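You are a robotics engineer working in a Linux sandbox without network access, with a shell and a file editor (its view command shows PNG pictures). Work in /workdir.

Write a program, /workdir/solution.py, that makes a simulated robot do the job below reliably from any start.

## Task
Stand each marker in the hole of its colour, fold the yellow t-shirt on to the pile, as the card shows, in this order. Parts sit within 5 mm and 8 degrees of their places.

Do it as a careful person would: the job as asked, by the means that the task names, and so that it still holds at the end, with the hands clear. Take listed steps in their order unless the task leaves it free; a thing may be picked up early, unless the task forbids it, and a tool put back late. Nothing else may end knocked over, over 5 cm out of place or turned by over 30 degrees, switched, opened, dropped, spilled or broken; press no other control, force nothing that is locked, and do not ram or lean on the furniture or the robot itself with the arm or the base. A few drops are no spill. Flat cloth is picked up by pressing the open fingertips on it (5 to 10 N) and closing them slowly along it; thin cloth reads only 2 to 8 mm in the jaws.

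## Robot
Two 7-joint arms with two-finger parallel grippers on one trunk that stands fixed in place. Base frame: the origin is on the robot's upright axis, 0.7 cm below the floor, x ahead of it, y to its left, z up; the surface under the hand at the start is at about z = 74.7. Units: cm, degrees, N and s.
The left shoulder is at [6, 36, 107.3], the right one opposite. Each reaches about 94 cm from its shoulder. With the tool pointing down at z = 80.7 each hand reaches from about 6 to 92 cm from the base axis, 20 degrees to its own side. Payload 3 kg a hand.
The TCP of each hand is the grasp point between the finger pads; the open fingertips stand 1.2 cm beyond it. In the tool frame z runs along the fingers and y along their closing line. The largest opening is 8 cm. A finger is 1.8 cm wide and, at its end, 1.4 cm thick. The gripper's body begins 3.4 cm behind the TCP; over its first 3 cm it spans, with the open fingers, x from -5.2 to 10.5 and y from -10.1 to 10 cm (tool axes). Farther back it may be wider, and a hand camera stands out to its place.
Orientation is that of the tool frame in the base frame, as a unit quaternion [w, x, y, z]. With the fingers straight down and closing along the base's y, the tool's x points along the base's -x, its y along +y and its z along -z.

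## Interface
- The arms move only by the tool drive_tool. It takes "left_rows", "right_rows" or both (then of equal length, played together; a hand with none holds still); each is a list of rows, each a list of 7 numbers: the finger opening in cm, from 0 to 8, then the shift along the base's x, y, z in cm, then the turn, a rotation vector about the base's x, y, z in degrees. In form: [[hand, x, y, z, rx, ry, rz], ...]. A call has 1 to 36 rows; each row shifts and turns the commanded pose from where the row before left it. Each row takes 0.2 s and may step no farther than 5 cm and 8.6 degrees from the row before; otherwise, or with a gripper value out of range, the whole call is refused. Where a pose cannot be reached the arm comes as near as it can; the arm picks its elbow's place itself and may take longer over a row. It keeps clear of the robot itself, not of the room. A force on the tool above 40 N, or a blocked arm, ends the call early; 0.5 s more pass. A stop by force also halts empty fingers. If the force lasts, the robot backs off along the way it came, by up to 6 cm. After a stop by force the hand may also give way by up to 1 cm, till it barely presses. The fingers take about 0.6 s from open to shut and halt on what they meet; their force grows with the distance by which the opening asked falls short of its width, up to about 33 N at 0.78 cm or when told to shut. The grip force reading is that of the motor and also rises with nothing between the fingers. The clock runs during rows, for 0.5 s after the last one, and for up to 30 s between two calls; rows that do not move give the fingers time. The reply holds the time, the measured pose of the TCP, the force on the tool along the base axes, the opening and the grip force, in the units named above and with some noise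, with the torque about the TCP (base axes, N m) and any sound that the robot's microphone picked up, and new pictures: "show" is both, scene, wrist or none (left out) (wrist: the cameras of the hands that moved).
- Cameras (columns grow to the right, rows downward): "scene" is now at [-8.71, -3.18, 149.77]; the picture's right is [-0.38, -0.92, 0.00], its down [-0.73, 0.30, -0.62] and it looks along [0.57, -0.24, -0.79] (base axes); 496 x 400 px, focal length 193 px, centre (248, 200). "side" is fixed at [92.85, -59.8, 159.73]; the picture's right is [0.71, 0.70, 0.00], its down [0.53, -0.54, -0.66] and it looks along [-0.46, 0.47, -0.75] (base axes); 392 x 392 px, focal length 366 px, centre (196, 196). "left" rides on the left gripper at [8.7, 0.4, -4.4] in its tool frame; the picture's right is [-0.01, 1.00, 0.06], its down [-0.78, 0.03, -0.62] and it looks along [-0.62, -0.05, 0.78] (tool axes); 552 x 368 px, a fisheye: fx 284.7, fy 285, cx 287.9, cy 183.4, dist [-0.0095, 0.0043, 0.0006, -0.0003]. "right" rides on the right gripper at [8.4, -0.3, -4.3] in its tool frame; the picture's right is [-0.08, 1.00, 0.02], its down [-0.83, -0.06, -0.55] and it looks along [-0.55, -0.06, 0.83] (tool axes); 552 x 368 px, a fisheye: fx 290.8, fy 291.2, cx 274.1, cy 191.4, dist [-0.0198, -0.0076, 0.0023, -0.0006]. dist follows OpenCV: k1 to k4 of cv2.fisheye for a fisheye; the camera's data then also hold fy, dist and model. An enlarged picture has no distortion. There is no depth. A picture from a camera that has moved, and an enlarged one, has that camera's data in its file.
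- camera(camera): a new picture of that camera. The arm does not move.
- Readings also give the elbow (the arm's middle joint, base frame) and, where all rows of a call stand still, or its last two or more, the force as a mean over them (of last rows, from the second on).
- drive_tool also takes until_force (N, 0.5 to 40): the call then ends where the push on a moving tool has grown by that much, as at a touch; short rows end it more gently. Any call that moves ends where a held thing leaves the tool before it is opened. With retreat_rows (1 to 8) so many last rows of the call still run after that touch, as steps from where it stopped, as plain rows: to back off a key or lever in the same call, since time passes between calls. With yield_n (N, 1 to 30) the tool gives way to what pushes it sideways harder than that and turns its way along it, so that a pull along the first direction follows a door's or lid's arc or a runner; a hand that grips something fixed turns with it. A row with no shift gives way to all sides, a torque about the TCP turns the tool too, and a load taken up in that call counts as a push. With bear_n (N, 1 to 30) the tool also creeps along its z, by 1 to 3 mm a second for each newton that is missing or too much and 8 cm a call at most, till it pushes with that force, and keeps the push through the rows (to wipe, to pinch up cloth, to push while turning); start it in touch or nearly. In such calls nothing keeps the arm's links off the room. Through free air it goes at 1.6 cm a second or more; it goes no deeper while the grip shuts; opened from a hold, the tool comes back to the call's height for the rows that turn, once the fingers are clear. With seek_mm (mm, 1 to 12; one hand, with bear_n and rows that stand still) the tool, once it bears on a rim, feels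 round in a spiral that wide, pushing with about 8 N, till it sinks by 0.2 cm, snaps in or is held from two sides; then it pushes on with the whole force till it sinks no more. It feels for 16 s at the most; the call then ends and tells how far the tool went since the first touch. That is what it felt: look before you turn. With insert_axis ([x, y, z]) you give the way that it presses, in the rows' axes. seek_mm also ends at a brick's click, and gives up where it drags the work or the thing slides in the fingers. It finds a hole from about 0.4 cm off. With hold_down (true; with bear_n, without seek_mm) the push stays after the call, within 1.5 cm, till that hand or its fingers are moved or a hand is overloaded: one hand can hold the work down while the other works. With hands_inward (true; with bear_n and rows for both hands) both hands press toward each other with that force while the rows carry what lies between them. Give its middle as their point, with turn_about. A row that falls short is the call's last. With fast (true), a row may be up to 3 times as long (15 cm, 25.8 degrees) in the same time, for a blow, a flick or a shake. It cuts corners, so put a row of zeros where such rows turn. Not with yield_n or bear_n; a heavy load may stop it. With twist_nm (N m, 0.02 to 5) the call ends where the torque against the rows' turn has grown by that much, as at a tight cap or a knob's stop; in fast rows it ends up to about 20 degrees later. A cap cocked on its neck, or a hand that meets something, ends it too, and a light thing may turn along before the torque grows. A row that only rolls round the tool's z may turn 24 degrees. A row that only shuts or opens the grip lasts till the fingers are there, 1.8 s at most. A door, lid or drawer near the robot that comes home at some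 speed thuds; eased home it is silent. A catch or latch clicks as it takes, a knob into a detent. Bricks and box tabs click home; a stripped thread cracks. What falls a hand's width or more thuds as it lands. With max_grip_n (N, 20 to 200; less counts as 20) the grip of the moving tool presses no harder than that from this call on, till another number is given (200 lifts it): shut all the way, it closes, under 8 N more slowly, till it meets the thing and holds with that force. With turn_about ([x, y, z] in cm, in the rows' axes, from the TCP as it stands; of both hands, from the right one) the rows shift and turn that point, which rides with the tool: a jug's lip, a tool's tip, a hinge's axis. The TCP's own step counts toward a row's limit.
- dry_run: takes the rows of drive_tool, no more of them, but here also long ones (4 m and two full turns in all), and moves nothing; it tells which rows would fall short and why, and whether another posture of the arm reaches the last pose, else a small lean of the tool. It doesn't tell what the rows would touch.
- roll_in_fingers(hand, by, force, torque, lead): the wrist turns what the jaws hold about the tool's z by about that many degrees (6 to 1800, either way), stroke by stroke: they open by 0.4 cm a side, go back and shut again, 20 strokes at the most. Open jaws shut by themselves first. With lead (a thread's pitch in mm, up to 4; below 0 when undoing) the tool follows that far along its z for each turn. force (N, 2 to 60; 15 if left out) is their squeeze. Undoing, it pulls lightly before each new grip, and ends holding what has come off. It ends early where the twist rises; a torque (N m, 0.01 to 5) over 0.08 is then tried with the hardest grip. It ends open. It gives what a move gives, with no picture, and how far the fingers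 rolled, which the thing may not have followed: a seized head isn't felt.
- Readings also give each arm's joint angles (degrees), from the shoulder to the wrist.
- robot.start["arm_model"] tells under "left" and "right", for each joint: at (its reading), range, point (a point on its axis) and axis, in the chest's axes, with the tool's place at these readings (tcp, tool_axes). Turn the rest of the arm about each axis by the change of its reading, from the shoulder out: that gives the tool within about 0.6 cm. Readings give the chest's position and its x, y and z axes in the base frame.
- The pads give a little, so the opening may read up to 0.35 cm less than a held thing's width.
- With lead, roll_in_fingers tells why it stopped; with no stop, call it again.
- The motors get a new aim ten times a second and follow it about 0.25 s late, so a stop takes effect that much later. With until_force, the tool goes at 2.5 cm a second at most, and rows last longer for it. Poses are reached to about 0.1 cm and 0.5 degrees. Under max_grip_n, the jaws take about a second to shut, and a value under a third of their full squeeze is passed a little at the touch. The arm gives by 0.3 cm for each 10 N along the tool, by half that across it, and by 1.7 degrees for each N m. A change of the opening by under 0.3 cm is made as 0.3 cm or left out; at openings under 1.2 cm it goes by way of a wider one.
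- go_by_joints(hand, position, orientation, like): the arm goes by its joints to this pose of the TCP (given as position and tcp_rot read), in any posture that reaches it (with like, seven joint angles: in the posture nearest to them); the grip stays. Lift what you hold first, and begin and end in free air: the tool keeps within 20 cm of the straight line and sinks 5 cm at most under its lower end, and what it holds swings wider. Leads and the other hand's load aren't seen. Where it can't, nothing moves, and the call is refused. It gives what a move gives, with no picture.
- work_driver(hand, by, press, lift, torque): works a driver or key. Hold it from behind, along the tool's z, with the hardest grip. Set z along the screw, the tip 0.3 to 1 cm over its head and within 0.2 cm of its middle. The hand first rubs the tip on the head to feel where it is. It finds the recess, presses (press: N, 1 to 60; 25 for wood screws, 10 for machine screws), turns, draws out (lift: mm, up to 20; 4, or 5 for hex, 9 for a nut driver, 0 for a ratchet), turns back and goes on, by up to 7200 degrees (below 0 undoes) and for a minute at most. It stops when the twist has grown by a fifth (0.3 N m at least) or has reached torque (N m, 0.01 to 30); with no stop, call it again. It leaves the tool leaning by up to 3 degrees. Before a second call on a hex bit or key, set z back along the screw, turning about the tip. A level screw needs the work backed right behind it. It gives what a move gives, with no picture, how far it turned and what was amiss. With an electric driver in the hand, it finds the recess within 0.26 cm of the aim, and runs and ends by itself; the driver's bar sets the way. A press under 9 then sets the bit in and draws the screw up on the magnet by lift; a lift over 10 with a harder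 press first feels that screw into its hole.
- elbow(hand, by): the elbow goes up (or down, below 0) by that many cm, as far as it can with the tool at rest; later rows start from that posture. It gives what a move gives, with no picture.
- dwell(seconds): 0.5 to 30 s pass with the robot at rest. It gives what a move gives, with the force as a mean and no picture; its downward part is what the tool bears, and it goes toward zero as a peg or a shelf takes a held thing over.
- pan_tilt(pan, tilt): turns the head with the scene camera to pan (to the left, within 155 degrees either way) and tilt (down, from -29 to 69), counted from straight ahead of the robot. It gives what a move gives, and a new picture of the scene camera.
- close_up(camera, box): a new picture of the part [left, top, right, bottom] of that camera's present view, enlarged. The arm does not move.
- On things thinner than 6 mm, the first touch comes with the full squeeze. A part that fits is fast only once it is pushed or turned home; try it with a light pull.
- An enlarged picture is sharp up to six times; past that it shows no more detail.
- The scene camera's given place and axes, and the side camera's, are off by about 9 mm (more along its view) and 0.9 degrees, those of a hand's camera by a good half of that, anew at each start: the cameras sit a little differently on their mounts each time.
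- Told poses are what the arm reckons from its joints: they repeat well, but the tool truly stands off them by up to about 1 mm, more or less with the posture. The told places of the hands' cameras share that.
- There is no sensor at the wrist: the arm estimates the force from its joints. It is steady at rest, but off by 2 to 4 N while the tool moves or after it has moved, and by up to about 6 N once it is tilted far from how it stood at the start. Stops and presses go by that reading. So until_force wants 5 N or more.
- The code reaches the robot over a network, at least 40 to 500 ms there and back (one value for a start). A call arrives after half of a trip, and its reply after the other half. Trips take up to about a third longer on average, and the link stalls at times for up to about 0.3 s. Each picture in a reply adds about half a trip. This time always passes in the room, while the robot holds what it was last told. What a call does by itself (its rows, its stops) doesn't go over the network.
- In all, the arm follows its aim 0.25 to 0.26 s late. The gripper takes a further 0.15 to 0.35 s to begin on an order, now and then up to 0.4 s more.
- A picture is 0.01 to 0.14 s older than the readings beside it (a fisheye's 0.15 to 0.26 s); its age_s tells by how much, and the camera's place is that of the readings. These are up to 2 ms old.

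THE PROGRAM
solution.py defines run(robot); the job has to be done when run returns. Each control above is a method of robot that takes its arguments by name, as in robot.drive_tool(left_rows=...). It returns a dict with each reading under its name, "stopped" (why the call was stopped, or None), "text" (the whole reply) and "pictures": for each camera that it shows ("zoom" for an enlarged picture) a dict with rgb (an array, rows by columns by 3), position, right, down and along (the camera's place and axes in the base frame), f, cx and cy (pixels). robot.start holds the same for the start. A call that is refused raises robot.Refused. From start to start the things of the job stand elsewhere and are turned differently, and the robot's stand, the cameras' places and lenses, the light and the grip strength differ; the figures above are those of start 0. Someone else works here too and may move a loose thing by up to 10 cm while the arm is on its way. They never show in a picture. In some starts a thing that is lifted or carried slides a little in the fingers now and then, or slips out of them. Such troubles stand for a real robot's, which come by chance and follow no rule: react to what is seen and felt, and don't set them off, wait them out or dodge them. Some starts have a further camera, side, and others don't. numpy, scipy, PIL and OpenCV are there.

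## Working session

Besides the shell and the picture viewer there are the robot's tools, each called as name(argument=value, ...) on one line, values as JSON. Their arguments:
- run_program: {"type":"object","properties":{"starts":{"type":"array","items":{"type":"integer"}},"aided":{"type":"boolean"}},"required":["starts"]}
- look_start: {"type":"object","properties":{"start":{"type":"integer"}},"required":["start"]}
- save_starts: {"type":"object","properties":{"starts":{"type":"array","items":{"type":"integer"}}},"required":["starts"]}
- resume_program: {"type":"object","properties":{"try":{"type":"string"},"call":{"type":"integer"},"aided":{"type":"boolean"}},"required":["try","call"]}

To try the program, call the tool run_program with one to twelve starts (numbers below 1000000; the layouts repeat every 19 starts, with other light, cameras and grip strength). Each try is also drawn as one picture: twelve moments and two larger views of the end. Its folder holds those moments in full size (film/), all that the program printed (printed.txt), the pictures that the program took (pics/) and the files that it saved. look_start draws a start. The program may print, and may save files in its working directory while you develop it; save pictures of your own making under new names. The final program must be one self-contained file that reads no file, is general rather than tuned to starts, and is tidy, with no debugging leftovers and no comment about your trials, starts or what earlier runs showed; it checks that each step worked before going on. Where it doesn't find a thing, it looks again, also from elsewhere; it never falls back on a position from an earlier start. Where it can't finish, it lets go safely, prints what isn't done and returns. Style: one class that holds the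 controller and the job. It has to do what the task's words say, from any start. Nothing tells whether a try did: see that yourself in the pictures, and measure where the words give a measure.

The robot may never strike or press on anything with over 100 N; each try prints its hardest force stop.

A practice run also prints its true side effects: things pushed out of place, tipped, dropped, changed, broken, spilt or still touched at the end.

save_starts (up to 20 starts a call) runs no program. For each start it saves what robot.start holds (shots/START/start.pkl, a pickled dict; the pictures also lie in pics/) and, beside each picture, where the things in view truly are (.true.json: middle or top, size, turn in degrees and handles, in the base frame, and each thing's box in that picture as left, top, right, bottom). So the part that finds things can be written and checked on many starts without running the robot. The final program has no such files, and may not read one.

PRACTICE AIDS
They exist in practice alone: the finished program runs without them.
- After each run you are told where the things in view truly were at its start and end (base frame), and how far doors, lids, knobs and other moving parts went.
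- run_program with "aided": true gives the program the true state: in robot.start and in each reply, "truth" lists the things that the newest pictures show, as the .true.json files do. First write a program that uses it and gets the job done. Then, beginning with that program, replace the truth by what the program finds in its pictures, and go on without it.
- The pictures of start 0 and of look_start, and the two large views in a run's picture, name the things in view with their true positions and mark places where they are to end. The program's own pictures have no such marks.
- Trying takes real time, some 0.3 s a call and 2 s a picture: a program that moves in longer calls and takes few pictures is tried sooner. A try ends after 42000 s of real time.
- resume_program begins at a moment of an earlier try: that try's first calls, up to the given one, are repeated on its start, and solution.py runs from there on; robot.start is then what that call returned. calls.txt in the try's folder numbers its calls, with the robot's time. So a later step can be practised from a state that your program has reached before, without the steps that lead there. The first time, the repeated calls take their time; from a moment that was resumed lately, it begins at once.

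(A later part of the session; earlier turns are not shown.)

```bash
cd /workdir; cat src/p4.py
```

```text
    # ------------------------------------------- seeing the pile and the room

    def from_above(self, centre, hand="left", yaw=0, distance=36):
        """A picture that a hand takes straight down on a spot."""
        goal = {hand: reaching(hand, self.viewpoint(at(centre, self.table + 4), distance, yaw, 27))}
        if not self.travel(goal, rest=3):
            self.park()
            self.travel(goal, rest=3)
        cam = self.hand_picture(hand)
        self.park("right")
        return cam

    def pile_in(self, cam, centre):
        """The pile's middle, the way its collar points, its size and how far its board reaches, or None."""
        grid = level_plane(centre, self.table + PILE_HEIGHT - 1, (26, 26), 0.12)
        r, g, b = log_colours(sample(cam, grid))
        parts = blobs(morph(pile_mask(r, g, b, 97), cv2.MORPH_OPEN, 3), 10000)
        if not parts:
            return None
        top = hull_of(parts[0])
        middle, size, angle = cv2.minAreaRect(outline_of(grid, top).astype(np.float32))
        face = hull_of(blobs(top & (r > np.median(r[top]) + 0.4))[0])
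        eyes = morph(face, cv2.MORPH_ERODE, 5) & (r < np.median(r[face]) - 0.7)
        if not eyes.any() or not 15 < min(size) < max(size) < 27:
            return None
        collar = bearing(grid[eyes].mean(0) - grid[face].mean(0))
        angle = near(near(angle + 90 * (size[1] > size[0]), collar, 180), 0)
        rims = {turn: self.rim_in(cam, middle, angle + turn, extent / 2)
                for turn, extent in ((0, max(size)), (90, min(size)), (-90, min(size)))}
        return SimpleNamespace(middle=np.array(middle), angle=angle, length=max(size), width=min(size), rims=rims,
                               bare_corner=np.array([rims[0] - 1.5, rims[90] - 1.4]))

    def rim_in(self, cam, middle, outward, half):
        """How far the board reaches from the pile's middle, on a side where the pile itself reaches by half."""
        strip = level_plane(middle + (half + 2.3) * heading(outward), self.table + 0.6, (2.2, 6), 0.1, outward)
        profile = np.median(yellowness(sample(cam, strip))[0], axis=1)
        fall = profile[:-6] - profile[6:]
        first = (fall > min(0.2, 0.9 * fall.max())).argmax()
        return half + 4.2 - 0.1 * (first + fall[first:first + 5].argmax())

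    def look_at_pile(self):
        """Finds the pile. Its home is where it first stood, or where someone else has put it since."""
        expected, at_home = self.pile_spot, self.pile_home and not self.pile_astray()
        for _ in range(3):
            pile = self.pile_in(self.from_above(self.pile_spot), self.pile_spot)
            if pile is None:
                self.park()
                self.pile_spot = self.find_boards()[0]
                continue
            centred = norm(pile.middle - self.pile_spot) < 5
            self.pile, self.pile_spot = pile, pile.middle
            if centred:
                if not self.pile_home or at_home and norm(pile.middle - expected) > 4.5:
                    self.pile_home = pile.middle, pile.angle
                return self.map_room()
        raise RuntimeError("the pile is not to be seen")

    def pile_astray(self, by=2.5):
        middle, angle = self.pile_home
        return bool(norm(self.pile.middle - middle) > by or abs(self.pile.angle - angle) > 25)

    def map_room(self):
        """Maps how high things stand on the table, and the room between them."""
        grid = self.map_grid[..., :2]
        along, across = np.moveaxis(np.abs((grid - self.pile.middle) @ axes(self.pile.angle).T), -1, 0)
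        pile = (along < self.pile.length / 2) & (across < self.pile.width / 2)
        under_pile = (along < self.pile.length / 2 + 4.5) & (across < self.pile.width / 2 + 1.5)
        row = np.min([norm(grid - point[:2]) for point in np.linspace(*self.row(), 9)], 0)
        card = np.clip(3 * (signed_distance(self.tall, 0.4) + 1), 0, 27)
        self.heights = np.max([0.6 * (self.board | under_pile), (PILE_HEIGHT - 0.3) * pile,
                               5.2 * (row < 4.2), 14.5 * (row < 2.4), card], 0)
        self.room = signed_distance(self.on_top & (self.heights < 1), 0.4)
        self.flat = signed_distance(self.on_top & (self.heights == 0), 0.4)
        between = (grid[..., 1] < self.pile_spot[1]) & (grid[..., 1] > self.board_spot[1])
        self.middle = grid.reshape(-1, 2)[np.where(between, self.flat - 0.6 * np.abs(grid[..., 0] - 52), 0).argmax()]

    def best_place(self, cloth, pairs, ways):
        """The origin and the way of the frame in which a piece of cloth lies best.

        The points of the cloth have to lie clear of everything, and the pairs of
        points (left, right) have to be easy to pinch for the two hands.
        """
        best = (np.inf, None, None)
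        for way in ways:
            origins = level_plane(self.middle - cloth.mean(0) @ axes(way), 0, (15, 15), 1.0)[..., :2]
            points = origins[..., None, :] + cloth @ axes(way)
            cost = (excess(1.5, grid_values(self.map_grid, self.room, points)) ** 2).sum(-1) / 3
            cost += excess(1, grid_values(self.map_grid, self.flat, points)).sum(-1) / 4
            cost += abs(way - np.mean(ways)) / 12 + norm(points.mean(-2) - self.middle) / 10
            for pair in np.array(pairs) @ axes(way):
                facing, lean = bearing(pair[0] - pair[1]) - 90, lean_apart(norm(pair[0] - pair[1]))
                leeway = ([(0, lean + sway) for sway in (0, -8, 8)] if lean
                          else [(turn, tilt) for turn in (0, -30, 30) for tilt in (0, -15, 24)])
                for hand, own, other in zip(HANDS, pair, pair[::-1]):
                    yaw, hindered = facing - 90 * SIDE[hand], 40 if lean or hand == "left" else 16
                    cost += np.min([self.pinch_cost(hand, origins + own, yaw + turn, tilt, hindered)
                                    + abs(turn) / 8 for turn, tilt in leeway], 0)
                    cost += crowding(hand, origins + own, origins + other, 1 if lean else 0) ** 2 / 4
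            cost = ndimage.gaussian_filter(cost, 1.8)
            if cost.min() < best[0]:
                best = (cost.min(), origins.reshape(-1, 2)[cost.argmin()], way)
        return best[1:]

    # ---------------------------------------------------- seeing the shirt

    def tint_in(self, cam, grid):
        """How yellow and how red a picture is on a grid; being redder than the table counts as yellow by red_weight."""
        yellow, red = yellowness(sample(cam, grid))
        if self.red_weight:
            top_yellow, top_red = yellowness(sample(cam, self.map_grid))
            top = self.bare & (self.flat > 2) & (top_yellow > 0.2) & (norm(self.map_grid[..., :2] - self.middle) < 38)
            least, off = np.median(top_yellow[top]) - 0.25, top_red - np.median(top_red[top])
            for limit in (0.04, 0.03, 0.02, 0.02):
                wood = top & (top_yellow > least) & (np.abs(off) < limit)
                trend = np.linalg.lstsq(self.map_grid[wood], top_red[wood], rcond=None)[0]
                off = top_red - self.map_grid @ trend
            spots = np.minimum(to_height(cam, grid, self.table), self.map_grid[0, 0])
            yellow += np.clip(self.red_weight * (red - spots @ trend), 0, 0.5) * (yellow > least) * (self.inland(spots) > 0.5)
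        return yellow, red

    def learn_tones(self, cam, grid):
        """Learns what tells the shirt from the table: its yellow if that is enough, else also its being more or less red."""
        free = (grid_values(self.map_grid, self.flat, grid) > 2) & (norm(grid[..., :2] - self.middle) < 30)
        contrasts = {}
        for weight, noise in ((0, 0), (8, 0.1), (-8, 0.1)):
            self.red_weight = weight
            contrasts[weight] = np.ptp(np.percentile(self.tint_in(cam, grid)[0][free], [45, 95])) - noise
        self.red_weight = 0 if contrasts[0] > 0.22 else max(contrasts, key=contrasts.get)
        self.tones = self.tones_in(cam, grid)

    def shirt_in(self, cam, grid, tones, share=0.5):
        """What a picture shows of the shirt on a grid, given how yellow table and cloth are."""
        res = norm(grid[0, 1] - grid[0, 0])
        (yellow, red), bright = self.tint_in(cam, grid), log_colours(sample(cam, grid))[0]
        stand = np.min([norm(to_height(cam, grid, h[2] - 2) - h + 2 * UP) for h in self.holes.values()], 0)
        level, inland = tones[0] + share * (tones[1] - tones[0]), self.inland(to_height(cam, grid, self.table))
        mask = (yellow > level) & (red < 0.6 * yellow) & (stand > 5)
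        overhang = signed_distance(morph(mask & (inland > 0), cv2.MORPH_OPEN, 6), res) > -5
        mask &= (inland > 0) | (overhang & (bright > np.percentile(bright, 80) - 0.88))
        mask &= (inland > 3.5) | (signed_distance(morph(mask, cv2.MORPH_OPEN, 7), res) > -0.6)
        parts = blobs(morph(morph(mask, cv2.MORPH_OPEN, 2), cv2.MORPH_CLOSE, 2), 60 / res ** 2)
        if not parts:
            return None
        cloth = max(parts, key=lambda part: (yellow[part] - level).sum())
        white = (yellow < min(tones[0] - 0.08, 0.45 * tones[1])) & (bright > np.median(bright[cloth]) - 0.3)
        mask = ndimage.binary_fill_holes(cloth)
        for patch in blobs(morph(white, cv2.MORPH_OPEN, 1) & ~mask, 4 / res ** 2):
            if (patch & hull_of(mask)).sum() > 0.8 * patch.sum():
                mask = ndimage.binary_fill_holes(mask | morph(patch, cv2.MORPH_DILATE, 2))
        picture = morph(mask & (yellow < 0.5 * tones[1]), cv2.MORPH_OPEN, 2)
        return SimpleNamespace(grid=grid, mask=mask, outline=outline_of(grid, mask), middle=grid[mask].mean(0)[:2],
                               area=mask.sum() * res ** 2, yellow=cloth, picture=picture, face_up=picture.sum() * res ** 2 > 15)

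    def tones_in(self, cam, grid):
        """How yellow the table and the shirt look in a picture."""
        yellow, shown = self.tint_in(cam, grid)[0], morph(sample(cam, grid).max(-1) > 25, cv2.MORPH_ERODE, 3)
        bare = grid_values(self.map_grid, self.bare & (self.flat > 2), grid) > 0.5
        wood = np.percentile(yellow[shown & bare & (norm(grid[..., :2] - self.middle) < 38)], 35)
        cloth = np.sort(yellow[shown])[-int(80 / norm(grid[0, 1] - grid[0, 0]) ** 2)]
        return wood, max(np.median(yellow[shown & (yellow >= (wood + cloth) / 2)]), wood + 0.2)

    def look_at_shirt(self, height=0.5):
        """The shirt on the table, with its edges taken to lie at that height."""
        for half in (34, 60):
            grid = level_plane(self.middle, self.table + height, (38, half + 4), 0.2)
            frame = self.middle + np.array([[-32, 0], [-20, half], [-20, -half], [30, half], [30, -half]])
            cam = self.head_picture(at(frame, self.table))
            if not self.tones:
                self.learn_tones(cam, grid)
            seen = self.shirt_in(cam, grid, self.tones)
            if seen and np.abs(seen.outline - self.middle)[:, 1].max() < half:
                return seen
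        raise RuntimeError("the yellow t-shirt is not to be seen")

    def shirt_from_above(self, centre, height, *view):
        cam, grid = self.from_above(centre, *view), level_plane(centre, self.table + height, (28, 36), 0.2)
        seen = self.shirt_in(cam, grid, self.tones_in(cam, grid), 0.58)
        if seen is None:
            raise RuntimeError("the t-shirt is not where it was laid")
        return seen

    def look_at_hanging(self, hands):
        """The cloth that hangs from the hands, seen in the upright plane through them."""
        top = np.mean([self.aim[h][:3] for h in hands], 0)
        grid = plane(top - (28 + TIP) * UP, UP, (0, 1, 0), (28, 20), 0.2)
        seen = self.shirt_in(self.head_picture(grid[::18, ::18]), grid, self.tones)
        if seen is None or not self.holds(hands):
            raise RuntimeError("the t-shirt slipped out of the fingers")
        seen.length = top[2] - grid[seen.mask][:, 2].min() - 3
        seen.by_hem = seen.yellow[20:35, 60:140].mean() > 0.9 and seen.mask[40:170, 40:160].mean() > 0.96
        seen.face_up = seen.picture[110:210, 60:140].sum() * 0.2 ** 2 > 15
        return seen

    # --------------------------------------------------- handling the cloth

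    def cleared(self, goal):
        """The goal, raised till the hand touches nothing."""
        points = goal[:3] + HAND_SHAPE @ tool_axes(goal[3:6]).T
        sunk = self.table + 0.3 + grid_values(self.map_grid, self.heights, points) - points[:, 2]
        return goal + pose(max(sunk.max(), 0) * UP)

    def feasible(self, goals):
        """The goals, leaning and raised as far as the arms need to reach them and to keep clear."""
        for hand, other in zip(goals, reversed(goals)):
            own = goals[hand][:2]
            lean = min(3 * crowding(hand, own, goals[other][:2], 4), 20) * at(unit(own - shoulder(hand)[:2]), 0)
            goals = {h: turned(g, -SIDE[h] * lean) for h, g in goals.items()}
        return {h: self.cleared(reaching(h, g)) for h, g in goals.items()}

    def pinch_cost(self, hand, points, yaw, tilt, hindered=np.inf):
        """How hard it is for a hand to pinch at these points of the table; things in its way cost hindered at most."""
        points, tool = at(points, self.table + TIP), tool_axes([yaw, tilt, 0])
        shape = points[..., None, :] + HAND_SHAPE @ tool.T
        sunk = (self.table + grid_values(self.map_grid, self.heights, shape) - shape[..., 2]).max(-1)
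        stretch, twist = stretch_of(hand, points, tool[:, 2]), np.abs(near(yaw - easy_yaw(hand, points), 0))
        from_other_arm = norm((points - shoulder(hand) * [1, -1, 1])[..., :2])
        return (abs(tilt) / 8 + excess(twist, 100) / 15 + excess(30, stretch) + excess(31, from_other_arm) ** 2 / 3
                + excess(stretch, 68) ** 2 / 2 + np.minimum(20 * excess(sunk, 1.0), hindered))

    def grasp_pose(self, hand, points, yaws, opening, tilts=(0, -10, 12, -20, 24), costs=0.0):
        """The easiest pinch at one of the points, and its cost; the first yaws are preferred."""
        points = np.atleast_2d(points)
        cost = np.array([[self.pinch_cost(hand, points, yaw, tilt) + costs + rank for tilt in tilts]
                         for rank, yaw in enumerate(yaws)])
        i, k, n = np.unravel_index(cost.argmin(), cost.shape)
        yaw = near(yaws[i], easy_yaw(hand, points[n]))
        return cost.min(), self.cleared(pose(at(points[n], self.table + TIP), yaw, tilts[k], 0, opening)) + pose(0.3 * UP)

    def both_hands(self, points, facing, height, lead=0.0):
        """Poses of both hands side by side, cameras outward, leaning apart if they are close.

        The fingers close along the facing direction and point that way by lead.
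        """
        tilt = lean_apart(norm(points["left"] - points["right"]))
        return self.feasible({h: pose(at(points[h], self.table + height), facing - 90 * SIDE[h], tilt, lead * SIDE[h])
                              for h in HANDS})

    def holds(self, hands):
        return all(0.08 < self.gap(h) < 2.5 for h in hands)
< truncated lines 241-285 >
...oses of one hand or both."""
        arrived = self.move({h: [goals[h] for goals in way] for h in way[0]}, step=step)
        if not self.holds(way[0]):
            raise RuntimeError("the t-shirt slipped out of the fingers")
        if not arrived and max(norm((g - self.aim[h])[:3]) for h, g in way[-1].items()) > 3:
            raise RuntimeError("the hands could not carry the t-shirt all the way")

    def let_go(self, hands, sweep=(0, 0)):
        """Opens the fingers, strokes the pinched cloth flat by a sweep and leaves."""
        self.move({h: [self.changed(h, grip=3.5), self.cleared(reaching(h, self.changed(h, at(sweep, 0.1), grip=3.5))),
                       reaching(h, self.changed(h, at(sweep, 9), grip=3.5)),
                       reaching(h, self.changed(h, at(sweep, 0), z=max(self.aim[h][2] + 9, self.table + 20), grip=3.5))]
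                   for h in hands}, step=(4, 1.5, 3, 4.8), skips=1)
        self.park(*hands)

    def on_line(self, hand, along, height):
        """A pose over the line across the free table that leads to that hand's side."""
        point = self.middle - [3, 0] + max(along, -34 - SIDE[hand] * self.middle[1]) * heading(105 * SIDE[hand])
        return self.feasible({hand: pose(at(point, self.table + height), -90 * SIDE[hand])})

    def hang_from(self, hand, over):
        """Lifts the cloth over a spot till it hangs freely from one hand; returns its length."""
        height = max(self.table + 25, self.aim[hand][2])
        self.carry([{hand: reaching(hand, pose(at(over, height), self.aim[hand][3]))},
                    self.on_line(hand, -6, 55), self.on_line(hand, -10, 55), self.on_line(hand, -11, 55)], step=4.5)
        return float(np.clip(self.look_at_hanging([hand]).length, 22, 48))

    def trail_down(self, hand, length):
        """Lays the hanging cloth out in a line and lets go."""
        end = min(length / 2 + 3, 20)
        self.carry([self.on_line(hand, end - back, height) for back, height in (
            (length + 9, length + 5), (0.45 * length + 6, 0.8 * length), (4, 0.4 * length), (0, 4))], step=4.5)
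        self.dropped_at = [self.aim[hand][:2].copy()]
        self.let_go([hand])

    def put_down(self):
        """Sets down whatever the hands still hold, on the free part of the table."""
        hands = [h for h in HANDS if self.aim[h][6] == 0 and self.holds([h])]
        if len(hands) == 1:
            self.park(HANDS[hands[0] == "left"])
        if hands and max(self.aim[h][2] for h in hands) > self.table + 15:
            shift = at(self.middle - np.mean([self.aim[h][:2] for h in hands], 0), 0)
            self.move({h: [reaching(h, self.changed(h, part * shift, z=self.table + height))
                           for part, height in ((0, 52), (1, 52), (1, 10))] for h in hands})
        if hands:
            self.let_go(hands)
        self.park()

    # ------------------------------------------------------------ spreading

    def tip_grasp(self, hand, seen, tip, opening):
        """A pinch across an end of the cloth that sticks out."""
        cloth = seen.grid[seen.mask][:, :2]
        outward = bearing(tip - cloth[norm(cloth - tip) < 9].mean(0))
        point = seated(seen.grid, seen.mask & (self.inland(seen.grid) > 0), tip - 1.5 * heading(outward), outward + 90, opening)
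        return self.grasp_pose(hand, point, outward + np.array([180, 0, 145, 215, 35, -35, 90, -90]), opening)

    def free_fingers(self):
        """If the shirt is not on the table, it may have caught on a finger: the other hand pulls it off."""
        for hand, other in (HANDS, HANDS[::-1]):
            with suppress(RuntimeError):
                return self.look_at_shirt()
            way = [self.on_line(hand, *spot)[hand] + pose(0 * UP, grip=4) for spot in ((23, 60), (-16, 52), (5, 36), (23, 21))]
            self.move({hand: way})
            with suppress(RuntimeError):
                seen = self.look_at_shirt()
                tip = seen.outline[norm(seen.outline - way[-1][:2]).argmax()]
                self.pinch({other: self.tip_grasp(other, seen, tip, 5)[1]})
            self.move({hand: way[0]}, step=1.5)
            self.put_down()

    def hang_up(self, height):
        """Lifts what both hands hold and turns it across the robot's view."""
        left, right = (self.aim[h][:2] for h in HANDS)
        middle, width, facing = (left + right) / 2, norm(left - right), near(bearing(left - right) - 90, 0)
        start = self.both_hands(abreast(middle, facing, width), facing, 2)
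        way = []
        for part in np.linspace(0.1, 1, 10):
            risen, turned = min(1.0, 1.5 * part), excess(part, 0.2) / 0.8
            turn = facing * (1 - turned)
            goals = self.both_hands(abreast(middle + turned * (self.middle - middle), turn, width), turn, height * risen)
            way.append({h: g + (1 - risen) * (self.aim[h] - start[h]) for h, g in goals.items()})
        self.carry(way, step=4.8)

    def span(self):
        return norm(self.aim["left"][:2] - self.aim["right"][:2])

    def draw_apart(self, width):
        """Widens the hands to that span, or till the cloth is taut."""
        height = self.aim["left"][2] - self.table
        if self.span() < width:
            self.move(self.both_hands(abreast(self.middle, 0, width), 0, height), step=0.35, until_force=5)
            if self.now["stopped"]:
                self.move(self.both_hands(abreast(self.middle, 0, self.span() - 1.2), 0, height))

    def lay_out(self, end, trail, length, facing):
        """Lowers the hanging cloth so that this length of it trails from the hands in the direction trail."""
        left, right = (self.aim[h][:3] for h in HANDS)
        middle, width, high = (left + right)[:2] / 2, norm(left - right) - 0.6, left[2] - self.table
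        first = end + (length + 3) * heading(trail)
        way = [self.both_hands(abreast(middle + part * (first - middle), part * facing, width), part * facing, high)
               for part in np.linspace(0.2, 1, 5)]
        for along, height in ((length + 2, length + 2.5), *np.linspace((length - 5, length - 3), (4, 7), 7), (0, 3)):
            way.append(self.both_hands(abreast(end + along * heading(trail), facing, width), facing, height))
        self.carry(way, step=3.7)
        self.let_go(HANDS)

    def spread_ends(self):
        """Draws the two held ends apart and lays the cloth between them on the table."""
        cloth = np.vstack([np.linspace((along, -half), (along, half), 6) for along, half in ((0, 25), (15, 21), (30, 16))])
        pairs = [(along, half) * TWINS for along, half in ((0, 21), (27, 14), (33, 14))]
        end, trail = self.best_place(cloth, pairs, range(-25, 26, 5))
        self.dropped_at = None
        self.draw_apart(45)
        ends = abreast(end, trail, self.span())
        self.lay_out(end, trail, 31, trail)
        self.dropped_at = list(ends.values())

    def spread_by_far_ends(self, seen, vagary):
        """Hangs the shirt from an end, chosen with that much chance; its lowest point is then a sleeve or a hem corner."""
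        tips = seen.outline[cv2.convexHull(seen.outline.astype(np.float32), returnPoints=False)[:, 0]]
        behind = excess(unit(tips - seen.middle) @ unit(seen.middle - self.head["position"][:2]), 0.2)
        if self.dropped_at is None:
            score = norm(tips - seen.middle) - 12 * behind * (seen.area < 650)
        else:
            score = norm(tips[:, None] - self.dropped_at).min(1)
        score += self.chance.normal(0, vagary, len(tips))
        options = [(*self.tip_grasp(hand, seen, tips[i], 3.6 + min(self.misses, 3)), score[i], hand)
                   for i in np.argsort(-score)[:8] for hand in HANDS]
        _, grasp, _, hand = min(options, key=lambda option: option[0] - option[2])
        least, self.dropped_at = 39 if self.dropped_at is None else 33, None
        if not self.pinch({hand: grasp}):
            return False
        other, across = HANDS[hand == "left"], heading(105 * SIDE[hand])
        length = self.hang_from(hand, seen.middle)
        if length > least:
            self.carry([self.on_line(hand, along, height)
                        for along, height in ((-16, length + 4), (5, 0.8 * length), (23, 0.48 * length))], step=4.5)
            for opening in (3.6, 5):
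                seen = self.look_at_shirt()
                tip = seen.outline[(seen.outline @ across).argmin()]
                if (self.aim[hand][:2] - tip) @ across < 22:
                    break
                if self.pinch({other: self.tip_grasp(other, seen, tip, opening)[1]}):
                    self.hang_up(40)
                    self.spread_ends()
                    return True
            self.carry([self.on_line(hand, 0, length + 4)], step=4.5)
        self.trail_down(hand, length)
        return True

    def spread_by_sleeves(self, seen, cuffs):
        cuffs = sorted(cuffs, key=lambda cuff: -cuff[1])
        grasps = {h: self.tip_grasp(h, seen, cuff, 3.4 + min(self.misses, 2))[1] for h, cuff in zip(HANDS, cuffs)}
        if not self.pinch(grasps):
            return False
        self.hang_up(40)
        self.spread_ends()
        return True

    def paired_grasps(self, points, facing, opening):
        """Pinches of both hands side by side; where they are close they lean apart, and both a little to the freer side."""
        lean, yaws = lean_apart(norm(points["left"] - points["right"])), {h: facing - 90 * SIDE[h] for h in HANDS}
        if lean:
            choices = [{h: [lean + SIDE[h] * sway] for h in HANDS} for sway in (0, 5, -5, 10, -10)]
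        else:
            choices = [{h: [-18] if SIDE[h] * facing > 60 else [0, -10, 12, -20, 24] for h in HANDS}]
        best = min(({h: self.grasp_pose(h, points[h], [yaws[h]], opening, tilts[h]) for h in HANDS} for tilts in choices),
                   key=lambda pair: round(pair["left"][0] + pair["right"][0], 3))
        return {h: pose(g[:3], yaws[h], *g[4:]) for h, (_, g) in best.items()}

    def corner_grasps(self, seen, corners, opening, inset):
        """Pinches of both hands that scoop up an edge near its corners, that far inside it if the outer fingers have room."""
        facing = near(bearing(corners["left"] - corners["right"]) - 90, 0)
        middle, width = (corners["left"] + corners["right"]) / 2, norm(corners["left"] - corners["right"])
        outward = near(facing, bearing(middle - seen.middle), 180)
        points = abreast(middle, facing, max(width - 2 * inset - 0.8, 12.4))
        for hand in HANDS:
            point = edge_point(seen.outline, points[hand], outward, inset)
            room = grid_values(self.map_grid, self.room, [point + (opening / 2 + 1.4) * heading(outward)])
            points[hand] = point - np.clip(1 - room, 0, 2.5) * heading(outward)
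        return self.paired_grasps(points, facing, opening)

    def folding_place(self):
        """Where to lay the hem, and which way it points: aslant, so that both hands reach a side or an end."""
        cloth = np.vstack([SHIRT, (SHIRT + np.roll(SHIRT, 1, 0)) / 2, box_points((-14, 14), (-8, 8), 9)])
        cloth = cloth * [-1, 0.96] - [20, 0]
        ends = [(along, 6.7) * TWINS for along in (0.5, -20, -37)]
        sides = [[(-1.3, 14.8 * side), (-28, 21.5 * side)] for side in (1, -1)]
        return self.best_place(cloth, ends + sides, range(20, 66, 5))

    def spread_by_hem(self, seen, corners):
        """Lays the shirt face down with its collar toward the robot.

        If it hangs the wrong way round for that, it is laid sideways, so that the hands can change corners.
        Its shoulders touch the table with their back first, so that the sleeves do not curl under.
        """
        more = 0.6 * min(self.misses, 3)
        for _ in range(2):
            grasps = self.corner_grasps(seen, corners, 3.0 + more, 1.1 + more)
            if not self.pinch({h: g if self.can_pinch(h, g) else self.tip_grasp(h, seen, corners[h], 3.4)[1]
                               for h, g in grasps.items()}):
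                return False
            self.hang_up(46)
            self.draw_apart(28.3)
            hanging = self.look_at_hanging(HANDS)
            if not hanging.by_hem:
                self.spread_ends()
                return True
            if not hanging.face_up:
                break
            side = 1 if self.middle[1] > 0 else -1
            hem = np.array([(0, 13.5), (0, -13.5)])
            end, trail = self.best_place(box_points((-2, 34), (-15, 15), 8), [hem, -hem], side * np.arange(80, 101, 5))
            self.lay_out(end, trail, 24, trail)
            seen = self.look_at_shirt()
            corners = end_corners(seen.outline, trail + 180)
        else:
            return True
        self.carry([self.both_hands(abreast(self.middle + [ahead, 0], 0, self.span()), 0, height)
                    for ahead, height in ((9, 44), (4, 39), (-14, 20), (-14, 20), (4, 39), (4, 46))], step=4)
        end, facing = self.folding_place()
        self.lay_out(end, facing + 180, 40, facing)
        return True

    def spread_shirt(self):
        """Unfolds the shirt step by step till it lies ready for folding; returns it and the box of its body."""
        done, self.misses = [], 0
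        for _ in range(18):
            seen = self.look_at_shirt()
            lay, share = fit_lay(seen.outline, folded=False)
            if share > 0.86:
                body = box_around(seen.outline, near(lay[2] + 180, 0), (0.52, 0.92))
                flat = turned_in(seen, body) < 1.1 and abs(collar_offset(seen.outline, body)) < 2.8
                if done[-1:] == ["hem"] and flat and not seen.face_up and 10 < body.angle < 78:
                    return seen, body
                hem, cuffs = ([corner_of(seen.outline, lay, c, side) for side in (-1, 1)] for c in (HEM, CUFF_TOP))
            elif seen.area > 560:
                lay, share = fit_lay(seen.outline, folded=True)
                aslant = 14 < abs(near(lay[4], 0, 180)) < 60
                hem = share > 0.87 and not aslant and corners_in_sight(seen.outline, lay, HEM)
                cuffs = share > 0.86 and corners_in_sight(seen.outline, lay, CUFF_TOP) or likely_cuffs(seen.outline, lay)
            else:
                hem = cuffs = None
            if hem and self.misses < 2 and done[-3:] != ["hem"] * 3:
                step, spread = "hem", partial(self.spread_by_hem, seen, dict(zip(HANDS, sorted(hem, key=lambda c: -c[1]))))
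            elif cuffs and abs(cuffs[0] - cuffs[1])[1] > 14 and done[-3:] != ["sleeves"] * 3:
                step, spread = "sleeves", partial(self.spread_by_sleeves, seen, cuffs)
            else:
                step, spread = "ends", partial(self.spread_by_far_ends, seen, self.misses + np.clip(len(done) - 3, 0.3, 5))
            done.append(step)
            try:
                self.misses = 0 if spread() else self.misses + 1
            except RuntimeError:
                self.put_down()
        raise RuntimeError("the t-shirt could not be spread out")
```

```bash
cd /workdir; cat src/p5.py; cat dev/tcol.py dev/tcol3.py dev/full.py
```

```text
    # -------------------------------------------------------------- folding

    def fold_over(self, grasps, outward, travel, rise, low, lean):
        """Lifts a pinched edge high, sets it down farther in, leaning with it, and lets go."""
        def held(inward, heights, lean, tilt=None):
            goals = {}
            for (hand, grasp), back, height in zip(grasps.items(), np.broadcast_to(inward, 2), np.broadcast_to(heights, 2)):
                point = at(grasp[:2] - back * heading(outward), self.table + TIP + height)
                goals[hand] = turned(pose(point, grasp[3], grasp[4] if tilt is None else tilt), lean * at(heading(outward - 90), 0))
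            return self.feasible(goals)

        apart = lean_apart(self.span())
        self.carry([held(0.3, 1.5, 0), held(np.minimum(np.subtract(rise, 0.5), travel), rise, 0, apart),
                    held(travel, low, lean, apart)], step=2.8)
        self.let_go(grasps, -3 * heading(outward))

    def side_grasps(self, seen, body, side, more):
        """Pinches that scoop up a side of the shirt: the left hand's by the hem, the right hand's at the sleeve."""
        frame, outward = axes(body.angle) * [[1], [side]], body.angle + 90 * side
        along, across = ((seen.outline - body.middle) @ frame.T).T
        hem = np.median(along[(along > 10) & (across > 6) & (across < 13)])
        backs = np.array([2.6, 4, 5.5, 7.5, 10])
        points = [edge_point(seen.outline, body.middle + [hem - back, 15] @ frame, outward, 0.7 + more) for back in backs]
        turns = side * np.array([0, -20, 20, -40, 40, -65, 65, -90, 90])
        grasps = {"left": self.grasp_pose("left", points, body.angle - 180 + turns[:5], 3 + more, costs=backs)[1]}
        options = []
        for inset in (0.9 + more, 2.8, 4.2, 5.6):
            points = np.array([edge_point(seen.outline, body.middle + [a, 18] @ frame, outward, inset) for a in range(-13, -3)])
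            along, across = ((points - body.middle) @ frame.T).T
            costs = 2 * np.abs(along + 11) - across + inset + 10 * excess(2, grid_values(self.map_grid, self.room, points))
            options.append(self.grasp_pose("right", points, body.angle + turns[:4 if inset < 2.5 else 9], 3 + more, costs=costs))
        return dict(grasps, right=min(options, key=lambda option: option[0])[1])

    def fold_side(self, seen, body, side, line):
        """Folds a side over the back, that far from the middle line; the hem end is made a little narrower."""
        for misses in range(3):
            grasps = self.side_grasps(seen, body, side, 0.4 * misses)
            if self.pinch(grasps):
                out = np.array([side * (grasps[h][:2] - body.middle) @ heading(body.angle + 90) for h in HANDS])
                flap = out - [self.pile.width / 2 + 0.3, line]
                return self.fold_over(grasps, body.angle + 90 * side, 2 * flap - 0.4, flap + [3.5, 0.7 + 0.3 * side],
                                      [2.6, 3.3 - 0.3 * side], 30)
            seen = self.look_at_shirt()
            body = followed(body, seen.outline, side)
        raise RuntimeError("a side of the t-shirt could not be pinched")

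    def fold_sides(self, seen, body):
        """Folds both sides in, evenly about the collar; the second sleeve has to go over the first."""
        half, collar = self.pile.width / 2 + 0.6, 0.8 * collar_offset(seen.outline, body)
        self.fold_side(seen, body, 1, half + collar)
        seen = self.look_at_shirt(0.8)
        self.fold_side(seen, followed(body, seen.outline, -1), -1, half - collar - 0.8)

    def look_at_strip(self, strip):
        """The shirt with its sides folded in, and its box; the sleeves stand too high for the head camera's slant."""
        seen = self.shirt_from_above(strip.middle, 1.2, "right", strip.angle - 90, 46)
        return seen, box_around(seen.outline, strip.angle)

    def tuck_in(self, strip):
        """Folds in what sticks out of the strip's sides."""
        for tucks_left in range(3, -1, -1):
            seen, strip = self.look_at_strip(strip)
            collar = strip.middle + [-strip.length / 2, collar_offset(seen.outline, strip)] @ axes(strip.angle)
            spine = bearing(waist(seen.outline, strip, 6) - collar)
            along, across = ((seen.outline - collar) @ axes(spine).T).T
            out = np.abs(across) - self.pile.width / 2 - 0.4
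            for side in (1, -1):
                lower = (side * across > 4) & (along > 24) & (along < along.max() - 3)
                out[lower] -= min(np.percentile(out[lower], 30), 0)
            tip, beyond = out.argmax(), max(out.max(), np.ptp(across) - self.pile.width - 0.4)
            if beyond < 1.8 or not tucks_left:
                break
            outward = spine + 90 * np.sign(across[tip])
            options = [(*self.grasp_pose(hand, seen.outline[tip] - 1.2 * heading(outward),
                                         outward + np.array([90, -90, 60, -60, 120, -120]), 3.6), hand) for hand in HANDS]
            _, grasp, hand = min(options, key=lambda option: option[0])
            if self.pinch({hand: grasp}):
                travel = abs(across[tip]) - 4.5
                try:
                    self.fold_over({hand: grasp}, outward, travel, travel / 2 + 2, 3.2, 25)
                except RuntimeError:
                    self.let_go([hand])
        if beyond > 3.5 or strip.length < 38:
            raise RuntimeError("the sides of the t-shirt are not folded in")
        return seen, strip

    def fold_hem_up(self, seen, strip):
        """Lays the strip's hem on its shoulders with both hands; returns the box of the packet."""
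        for misses in range(3):
            frame = axes(strip.angle)
            corners = {h: strip.middle + [strip.length / 2, (corner - strip.middle) @ frame[1]] @ frame
                       for h, corner in end_corners(seen.outline, strip.angle).items()}
            grasps = self.corner_grasps(seen, corners, 3.8 + 0.6 * misses, 1.2 + 0.6 * misses)
            if self.pinch(grasps):
                points, shoulders = np.array([grasps[h][:2] for h in HANDS]), waist(seen.outline, strip, -11)
                flap = (points - strip.middle) @ frame[0] + strip.length / 2 - self.pile.length - 0.3
                self.fold_over(grasps, bearing(points.mean(0) - shoulders), 2 * flap, flap - 2, 3.2, 15)
                return box_around(self.shirt_from_above(shoulders, 1.5).outline, strip.angle)
            seen, strip = self.look_at_strip(strip)
        raise RuntimeError("the hem could not be pinched")

    def make_packet(self):
        self.park()
        self.free_fingers()
        seen, body = self.spread_shirt()
        self.fold_sides(seen, body)
        packet = self.fold_hem_up(*self.tuck_in(body))
        if abs(packet.length - self.pile.length) > 3.5 or abs(packet.width - self.pile.width) > 3:
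            raise RuntimeError("the folded t-shirt is not of the pile's size")
        return packet

    # ---------------------------------------------------------- on the pile

    def laying(self, back, width):
        """The hands' way that turns the hanging packet over and ends that far back on the pile.

        The more the right hand has to lean out, the later the packet touches down, so it is aimed farther on.
        """
        def way(middle):
            return [self.both_hands(abreast(middle + (along - back) * heading(angle), angle, width), angle, PILE_HEIGHT + height, lead)
                    for along, height, lead in ((21, 26, 10), (21, 22.5, 10), (16.5, 18.5, 12), (5, 8, 18), (0, 3.0, 18))]

        angle = self.pile.angle
        lean = tool_axes(way(self.pile.middle)[1]["right"][3:6])[:2, 2] @ heading(angle)
        return way(self.pile.middle + excess(lean, 0.25) * np.array([4, -2.8]) @ axes(angle))

    def handy_pile_place(self, packet):
        """A place for the pile, few and short strokes away, at which both hands reach over it."""
        strokes = np.array([(along, across) for along in (0, *range(-24, -3)) for across in (0, *range(-28, -3))])
        places = self.pile.middle + strokes @ axes(self.pile.angle)
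        cost = 2 * (strokes != 0).sum(1) + norm(strokes) / 8
        farthest = at(places + [13, -8] @ axes(self.pile.angle), self.table + PILE_HEIGHT + 24)
        reach = norm(farthest - shoulder("right"))
        cost += 0.3 * excess(reach, 82) + 2 * excess(reach, 88.5)
        board = places[:, None] + box_points((-13.5, 13.5), (-11, 11), 4) @ axes(self.pile.angle)
        along, across = np.moveaxis(np.abs((board - packet.middle) @ axes(packet.angle).T), -1, 0)
        apart = np.maximum(along - packet.length / 2, across - packet.width / 2).min(1)
        free = grid_values(self.map_grid, signed_distance(self.on_top & ~self.tall, 0.4), board).min(1)
        cost += strokes.any(1) * (1.5 + excess(6, apart) ** 2 / 3 + 3 * excess(1, free)
                                  + 0.3 * excess(42, norm(places - shoulder("left")[:2])))
        return places[cost.argmin()]

    def stroke(self, start, shift, angle):
        """How the left hand slides the pile's board by a shift in the axes of that angle, and at what cost.

        The open fingertips push an edge of the board; along its diagonal the shut ones draw it by a corner.
        """
        drawn, turn = shift.all(), 0 if shift[0] else -90 * np.sign(shift[1])
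        end, askew = start + shift @ axes(angle), self.pile.angle - angle
        spot = self.pile.bare_corner if drawn else (self.pile.rims[turn] + 0.5) * heading(turn)
        line = [start + (spot + 2 * heading(turn) * (not drawn)) @ axes(self.pile.angle), end + spot @ axes(angle)]
        options = []
        for tilt, cost in ((-20, 0.5), (36, 1.0 * drawn), (-10, 3), (-4, 5)):
            yaws = near(angle + turn + 180 * (tilt < 0), easy_yaw("left", line[1])) + np.array([askew, 0])
            tool = tool_axes([yaws[1], tilt, 0])
            shape = HAND_SHAPE @ tool.T
            points = at(line, self.table + 1.4 - shape[:, 2].min())
            stretch = stretch_of("left", points, tool[:, 2])
            cost += (excess(32, stretch) + 2 * excess(stretch, 68) + excess(np.abs(yaws - easy_yaw("left", points)), 145)).sum()
            cost += 20 * grid_values(self.map_grid, self.tall, points[:, None] + shape).max() + 4 * (drawn and shift[0] < 0)
            options.append(SimpleNamespace(cost=cost, drawn=drawn, away=heading(angle + turn), end=end,
                                           poses=[pose(p, yaw, tilt, grip=0 if drawn else 8) for p, yaw in zip(points, yaws)]))
        return min(options, key=lambda option: option.cost)

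    def first_strokes(self, middle, angle):
        """The first stroke of each route that takes the pile to a place, the easiest route first."""
        ahead, left = (middle - self.pile.middle) @ axes(angle).T
        diagonal, routes = ahead * self.pile.bare_corner[1] / self.pile.bare_corner[0], []
        for slant in [diagonal] if ahead > 0.9 else [0, diagonal] if ahead < -0.9 else [0]:
            shifts = [np.array(s) for s in ((ahead, slant), (0, left - slant)) if norm(s) > 0.9] or [np.array([-0.5, 0])]
            for shift, *later in permutations(shifts):
                first = self.stroke(self.pile.middle, shift, angle)
                routes.append([first] + [self.stroke(first.end, s, angle) for s in later])
        return [route[0] for route in sorted(routes, key=lambda route: sum(stroke.cost for stroke in route))]

    def slide_board(self, stroke):
        start, end = stroke.poses
        if self.come_to({"left": start}):
            if not stroke.drawn:
                way = np.array([start, end, end, end + pose(at(stroke.away, 0))]) - pose(1.15 * UP)
                self.move({"left": way}, step=(0.3, 0.9, 0.9, 0.9), until_force=15)
            else:
                self.move({"left": start - pose(1.3 * UP)}, step=0.12, until_force=8)
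                end[2] = self.aim["left"][2]
                if 0.3 < start[2] - end[2] < 1.15:
                    self.move({"left": np.array([self.aim["left"], end]) - pose(0.6 * UP)}, step=(0.2, 0.9), rest=1)
                else:   # the fingers came down on the pile, or beside the board
                    self.pile.bare_corner += 0.6 * np.sign(0.7 + end[2] - start[2])
            self.move({"left": [self.changed("left", UP), self.changed("left", at(1.5 * stroke.away, 7))]}, step=1.5)

    def slide_pile(self, middle, angle, within=1.3):
        """Slides the pile to a place, following the picture on its top."""
        def view(cam, centre, half, angle):
            grid = level_plane(centre, self.table + PILE_HEIGHT + 1, (half, half), 0.2, angle)
            return grid, np.dstack(yellowness(sample(cam, grid)))

        def follow(spot):
            cam, matches = self.from_above(spot), []
            for turn in angle + np.arange(-40, 41, 2):
                grid, seen = view(cam, spot, 20 + norm(spot - self.pile.middle), turn)
                _, score, _, corner = cv2.minMaxLoc(cv2.matchTemplate(seen, top, cv2.TM_CCOEFF_NORMED))
                matches.append((score, turn, grid_points(grid, np.add(corner, len(top) / 2))[:2]))
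            _, self.pile.angle, self.pile.middle = max(matches, key=lambda match: match[0])
            self.pile_spot = self.pile.middle
            return norm(spot - self.pile.middle) < 3

        top, in_vain = view(self.from_above(self.pile.middle), self.pile.middle, 12, self.pile.angle)[1], 0
        for more in np.arange(0, 1.5, 0.2):
            if max(norm(middle - self.pile.middle), abs(angle - self.pile.angle) / 6) < within + more:
                break
            before, strokes = self.pile.middle, self.first_strokes(middle, angle)
            stroke = strokes[in_vain % len(strokes)]
            self.slide_board(stroke)
            if not follow(stroke.end):
                follow(self.pile.middle)
            in_vain = in_vain + 1 if norm(self.pile.middle - before) < 0.5 else 0
        self.map_room()

    def take_packet(self, packet):
        """Pinches the packet's fold and lifts it till it hangs; returns how far from its middle and how wide it is held."""
        for misses in range(3):
            packet = box_around(self.shirt_from_above(packet.middle, 1.5).outline, packet.angle)
            out, width = packet.length / 2 - 1.7 - 0.5 * misses, max(packet.width - 4.4, 12.4)
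            fold = packet.middle + out * heading(packet.angle)
            grasps = self.paired_grasps(abreast(fold, packet.angle, width), packet.angle, 4.4)
            if self.pinch({h: g + pose(0.3 * UP, roll=-10 * SIDE[h]) for h, g in grasps.items()}):
                self.carry([self.both_hands(abreast(fold - back * heading(packet.angle), part * packet.angle, width),
                                            part * packet.angle, height, lead)
                            for back, part, height, lead in ((0.5, 1, 4, -10), (6, 1, 16, 0), (7, 0.85, 22, 0), (7, 0.5, 31, 0))], step=3)
                return out - 0.9, width + 0.5
        raise RuntimeError("the folded t-shirt could not be pinched")

    def lay_on_pile(self, packet):
        """Turns the packet over on to the pile, which is first slid within reach if need be."""
        self.look_at_pile()
        for _ in range(2):
            place = self.handy_pile_place(packet)
            if norm(place - self.pile.middle) > 1:
                self.slide_pile(place, self.pile.angle, within=2)
                self.look_at_pile()
        way = self.laying(*self.take_packet(packet))
        self.carry(way[:1] * 3, step=3)
        self.carry(way[1:], step=2.5)
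        self.let_go(HANDS, -2.5 * heading(self.pile.angle))

    def pat(self, edge):
        """Pushes a side of the shirt in, a little past the pile's edge, with the sides of the open fingertips."""
        beside = np.clip(edge.where - 4.5 * np.sign(edge.where), 6 - edge.span / 2, edge.span / 2 - 6)
        points = [at(self.pile.middle + [edge.half + out, beside] @ axes(edge.outward), self.table + PILE_HEIGHT + TIP + up)
                  for out, up in ((edge.most + 2.6, -0.4), (1.0, -0.4), (-0.3, 0.1))]
        cost, hand, yaw, tilt = min((self.pinch_cost(hand, points[0], yaw, tilt, hindered=0), hand, yaw, tilt)
                                    for hand in HANDS for yaw, tilt in ((edge.outward, 11), (edge.outward + 180, -11)))
        start, *push = (pose(p, near(yaw, easy_yaw(hand, points[0])), tilt, grip=8) for p in points)
        self.park(HANDS[hand == "left"])
        if cost < 12 and self.come_to({hand: start}):
            self.move({hand: push + push[::-1] + [start]}, step=0.6)
        self.park("right")

    def square_up(self, slack):
        """Pats the shirt on to the pile's edges; returns what is not neat about it, allowing that much more."""
        for pats_left in range(3, -1, -1):
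            seen = self.shirt_from_above(self.pile.middle, PILE_HEIGHT + 1.4)
            collar, left, fold, right = edges = edges_beyond(seen.outline, self.pile)
            edge = max(edges if collar.most > 1.6 else edges[1:], key=lambda e: e.most)
            if not (pats_left and 1.2 < edge.most < 4):
                break
            self.pat(edge)
        box = box_around(seen.outline, self.pile.angle)
        picture = (seen.grid[seen.picture][:, :2] - box.middle) @ heading(box.angle + 90)
        flaws = {
            "does not show its picture in the middle": not seen.face_up or abs(picture.mean()) > 1.7 + slack,
            "is not of the pile's size": max(abs(collar.most + fold.most), abs(left.most + right.most)) > 1.9 + slack,
            "is not on the pile's edges": max(abs(e.most) for e in edges) > 1.8 + slack,
            "is not square": abs(box.angle - self.pile.angle) > 7 or seen.area < 0.86 * box.length * box.width,
            "has a part that sticks out": max(e.most - e.main for e in edges_beyond(seen.outline, box)[1:]) > 1.25 + slack / 2}
        return [f"the t-shirt {flaw}" for flaw, found in flaws.items() if found]

    def clear_pile(self):
        """Takes the shirt off the pile, pinching it where it lies thickest, and lays it on the table."""
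        for _ in range(3):
            with suppress(RuntimeError):
                cam = self.from_above(self.pile.middle)
                grid = level_plane(self.pile.middle, self.table + PILE_HEIGHT + 1, (28, 36), 0.2)
                seen = self.shirt_in(cam, grid, self.tones_in(cam, grid))
                top = self.pile.middle + box_points((-10, 10), (-8, 8)) @ axes(self.pile.angle)
                if seen is None or grid_values(grid, seen.mask, top).mean() < 0.02:
                    return
                spot = grid.reshape(-1, 3)[signed_distance(seen.mask, 0.2).argmax()]
                grasp = self.cleared(pose(at(spot, self.table), -90, grip=4)) + pose(2 * UP)
                if self.come_to({"left": grasp}) and self.gather(["left"]):
                    self.carry([{"left": reaching("left", self.changed("left", z=self.table + 45))}], step=2.5)
                    self.trail_down("left", self.hang_from("left", self.middle))
            self.put_down()

    def fold_shirt(self):
        """Folds the shirt on to the pile, anew if it does not lie neatly; returns what is not done."""
        if not self.pile_home:
            self.look_at_pile()
        for tries_left in range(5, -1, -1):
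            slack = 0.5 - 0.1 * tries_left
            try:
                self.look_at_pile()
                self.lay_on_pile(self.make_packet())
                undone = self.square_up(slack + 0.8 * self.pile_astray())
            except Exception as trouble:
                undone = [f"the t-shirt is not folded on to the pile: {trouble}"]
                self.put_down()
            if undone and tries_left:
                self.clear_pile()
            if self.pile_astray():
                self.slide_pile(*self.pile_home)
                if not undone and (undone := self.square_up(slack)) and tries_left:
                    self.clear_pile()
            if not undone:
                break
        return undone + ["the pile is not back in its place"] * self.pile_astray(4.5)

    # -------------------------------------------------------------- the job

    def attempt(self, step, let_go, failure):
        """Runs a step, anew after letting go if it breaks off; returns what is not done."""
        for _ in range(3):
            try:
                return step() or []
            except Exception as trouble:
                undone = [f"{failure}: {trouble}"]
                with suppress(Exception):
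                    let_go()
        return undone

    def run(self):
        markers = partial(self.attempt, self.stand_markers, self.lay_marker_down, "the markers do not all stand")
        undone = self.attempt(self.survey, self.park, "the markers do not stand") or markers()
        if undone:
            undone.append("the t-shirt is not folded")
        else:
            undone = self.attempt(self.fold_shirt, self.put_down, "the t-shirt is not on the pile in its place") + markers()
        with suppress(self.robot.Refused):
            self.park()
        print("Not done: " + "; ".join(undone) if undone else "Done.")


def run(robot):
    Job(robot).run()
from tcal import *
def maps(im,blur=1.0):
    r,g,b=log_colours(im,blur)
    return (r+g)/2-b, r-g, g
def show(a,lo,hi): return cv2.applyColorMap((np.clip((a-lo)/(hi-lo),0,1)*255).astype(np.uint8),cv2.COLORMAP_TURBO)[...,::-1]
if __name__=='__main__':
    run='/workdir/runs/046_start137'
    j=survey(run); print(j.gains)
    ims=[]
    for n in (196,254,257):
        f=glob.glob(run+'/pics/%03d_*.png'%n)[0]; name='left' if 'left' in f else 'scene'
        cam=j.corrected(name,load(f)); g=level_plane((50,0),j.table+.5,(38,38),.2); im=sample(cam,g)
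        y,r,l=maps(im); my,mr=np.median(y[80:280,100:300]),np.median(r[80:280,100:300]); print(my,mr)
        l0=np.log(im[...,1].astype(np.float32)+4); t=np.sqrt(cv2.GaussianBlur((l0-cv2.GaussianBlur(l0,(0,0),2))**2,(0,0),2))
        ims+=[im,show(y,my-.2,my+.3),show(r,mr-.15,mr+.2),show(t,0,.08)]
    sheet(ims,4)
from tcol2 import *
run='/workdir/runs/046_start137'
j,cam=first(run); g=level_plane(j.middle,j.table+.5,(38,38),.2); j.red_weight=float(sys.argv[1]); j.tones=j.tones_in(cam,g); print(j.tones,j.red_weight,j.middle)
ims=[];L=[]
def draw(cam,g,s):
    im=sample(cam,g)
    if s:
        for p in grid_pixels(g,s.outline).round().astype(int) if abs(g[1,0,2]-g[0,0,2])<1e-6 else np.argwhere(s.mask&~morph(s.mask,cv2.MORPH_ERODE,1))[:,::-1]: im[p[1],p[0]]=(0,0,255)
        im[s.picture]=(255,0,255)
    return im
for n in (154,165,178,196,205,215,244,254):
    cam=j.corrected('scene',load(run+'/pics/%03d_zoom.png'%n)); s=j.shirt_in(cam,g,j.tones); ims.append(draw(cam,g,s)); L.append(n)
for n in (159,183,201):
    cam=j.corrected('scene',load(run+'/pics/%03d_zoom.png'%n))
    c=rays(cam,np.array(cam['rgb'].shape[1::-1])/2); t=(j.middle[0]-cam['position'][0])/c[0]; ctr=cam['position']+t*c
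    gg=plane(np.array([j.middle[0],ctr[1],j.table+55-29]),UP,(0,1,0),(28,20),.2); s=j.shirt_in(cam,gg,j.tones); ims.append(draw(cam,gg,s)); L.append(n)
cam=j.corrected('left',load(run+'/pics/257_left.png')); gg=level_plane(j.pile.middle-[0,15],j.table+1,(28,36),.2); t=j.tones_in(cam,gg); print(t); ims.append(draw(cam,gg,j.shirt_in(cam,gg,t,.58))); L.append(257)
sheet(ims,4,labels=L)
def run(robot):
    V.cap = 5200
    j = Dbg(Spy(robot)); guarded(j, j.run)
```

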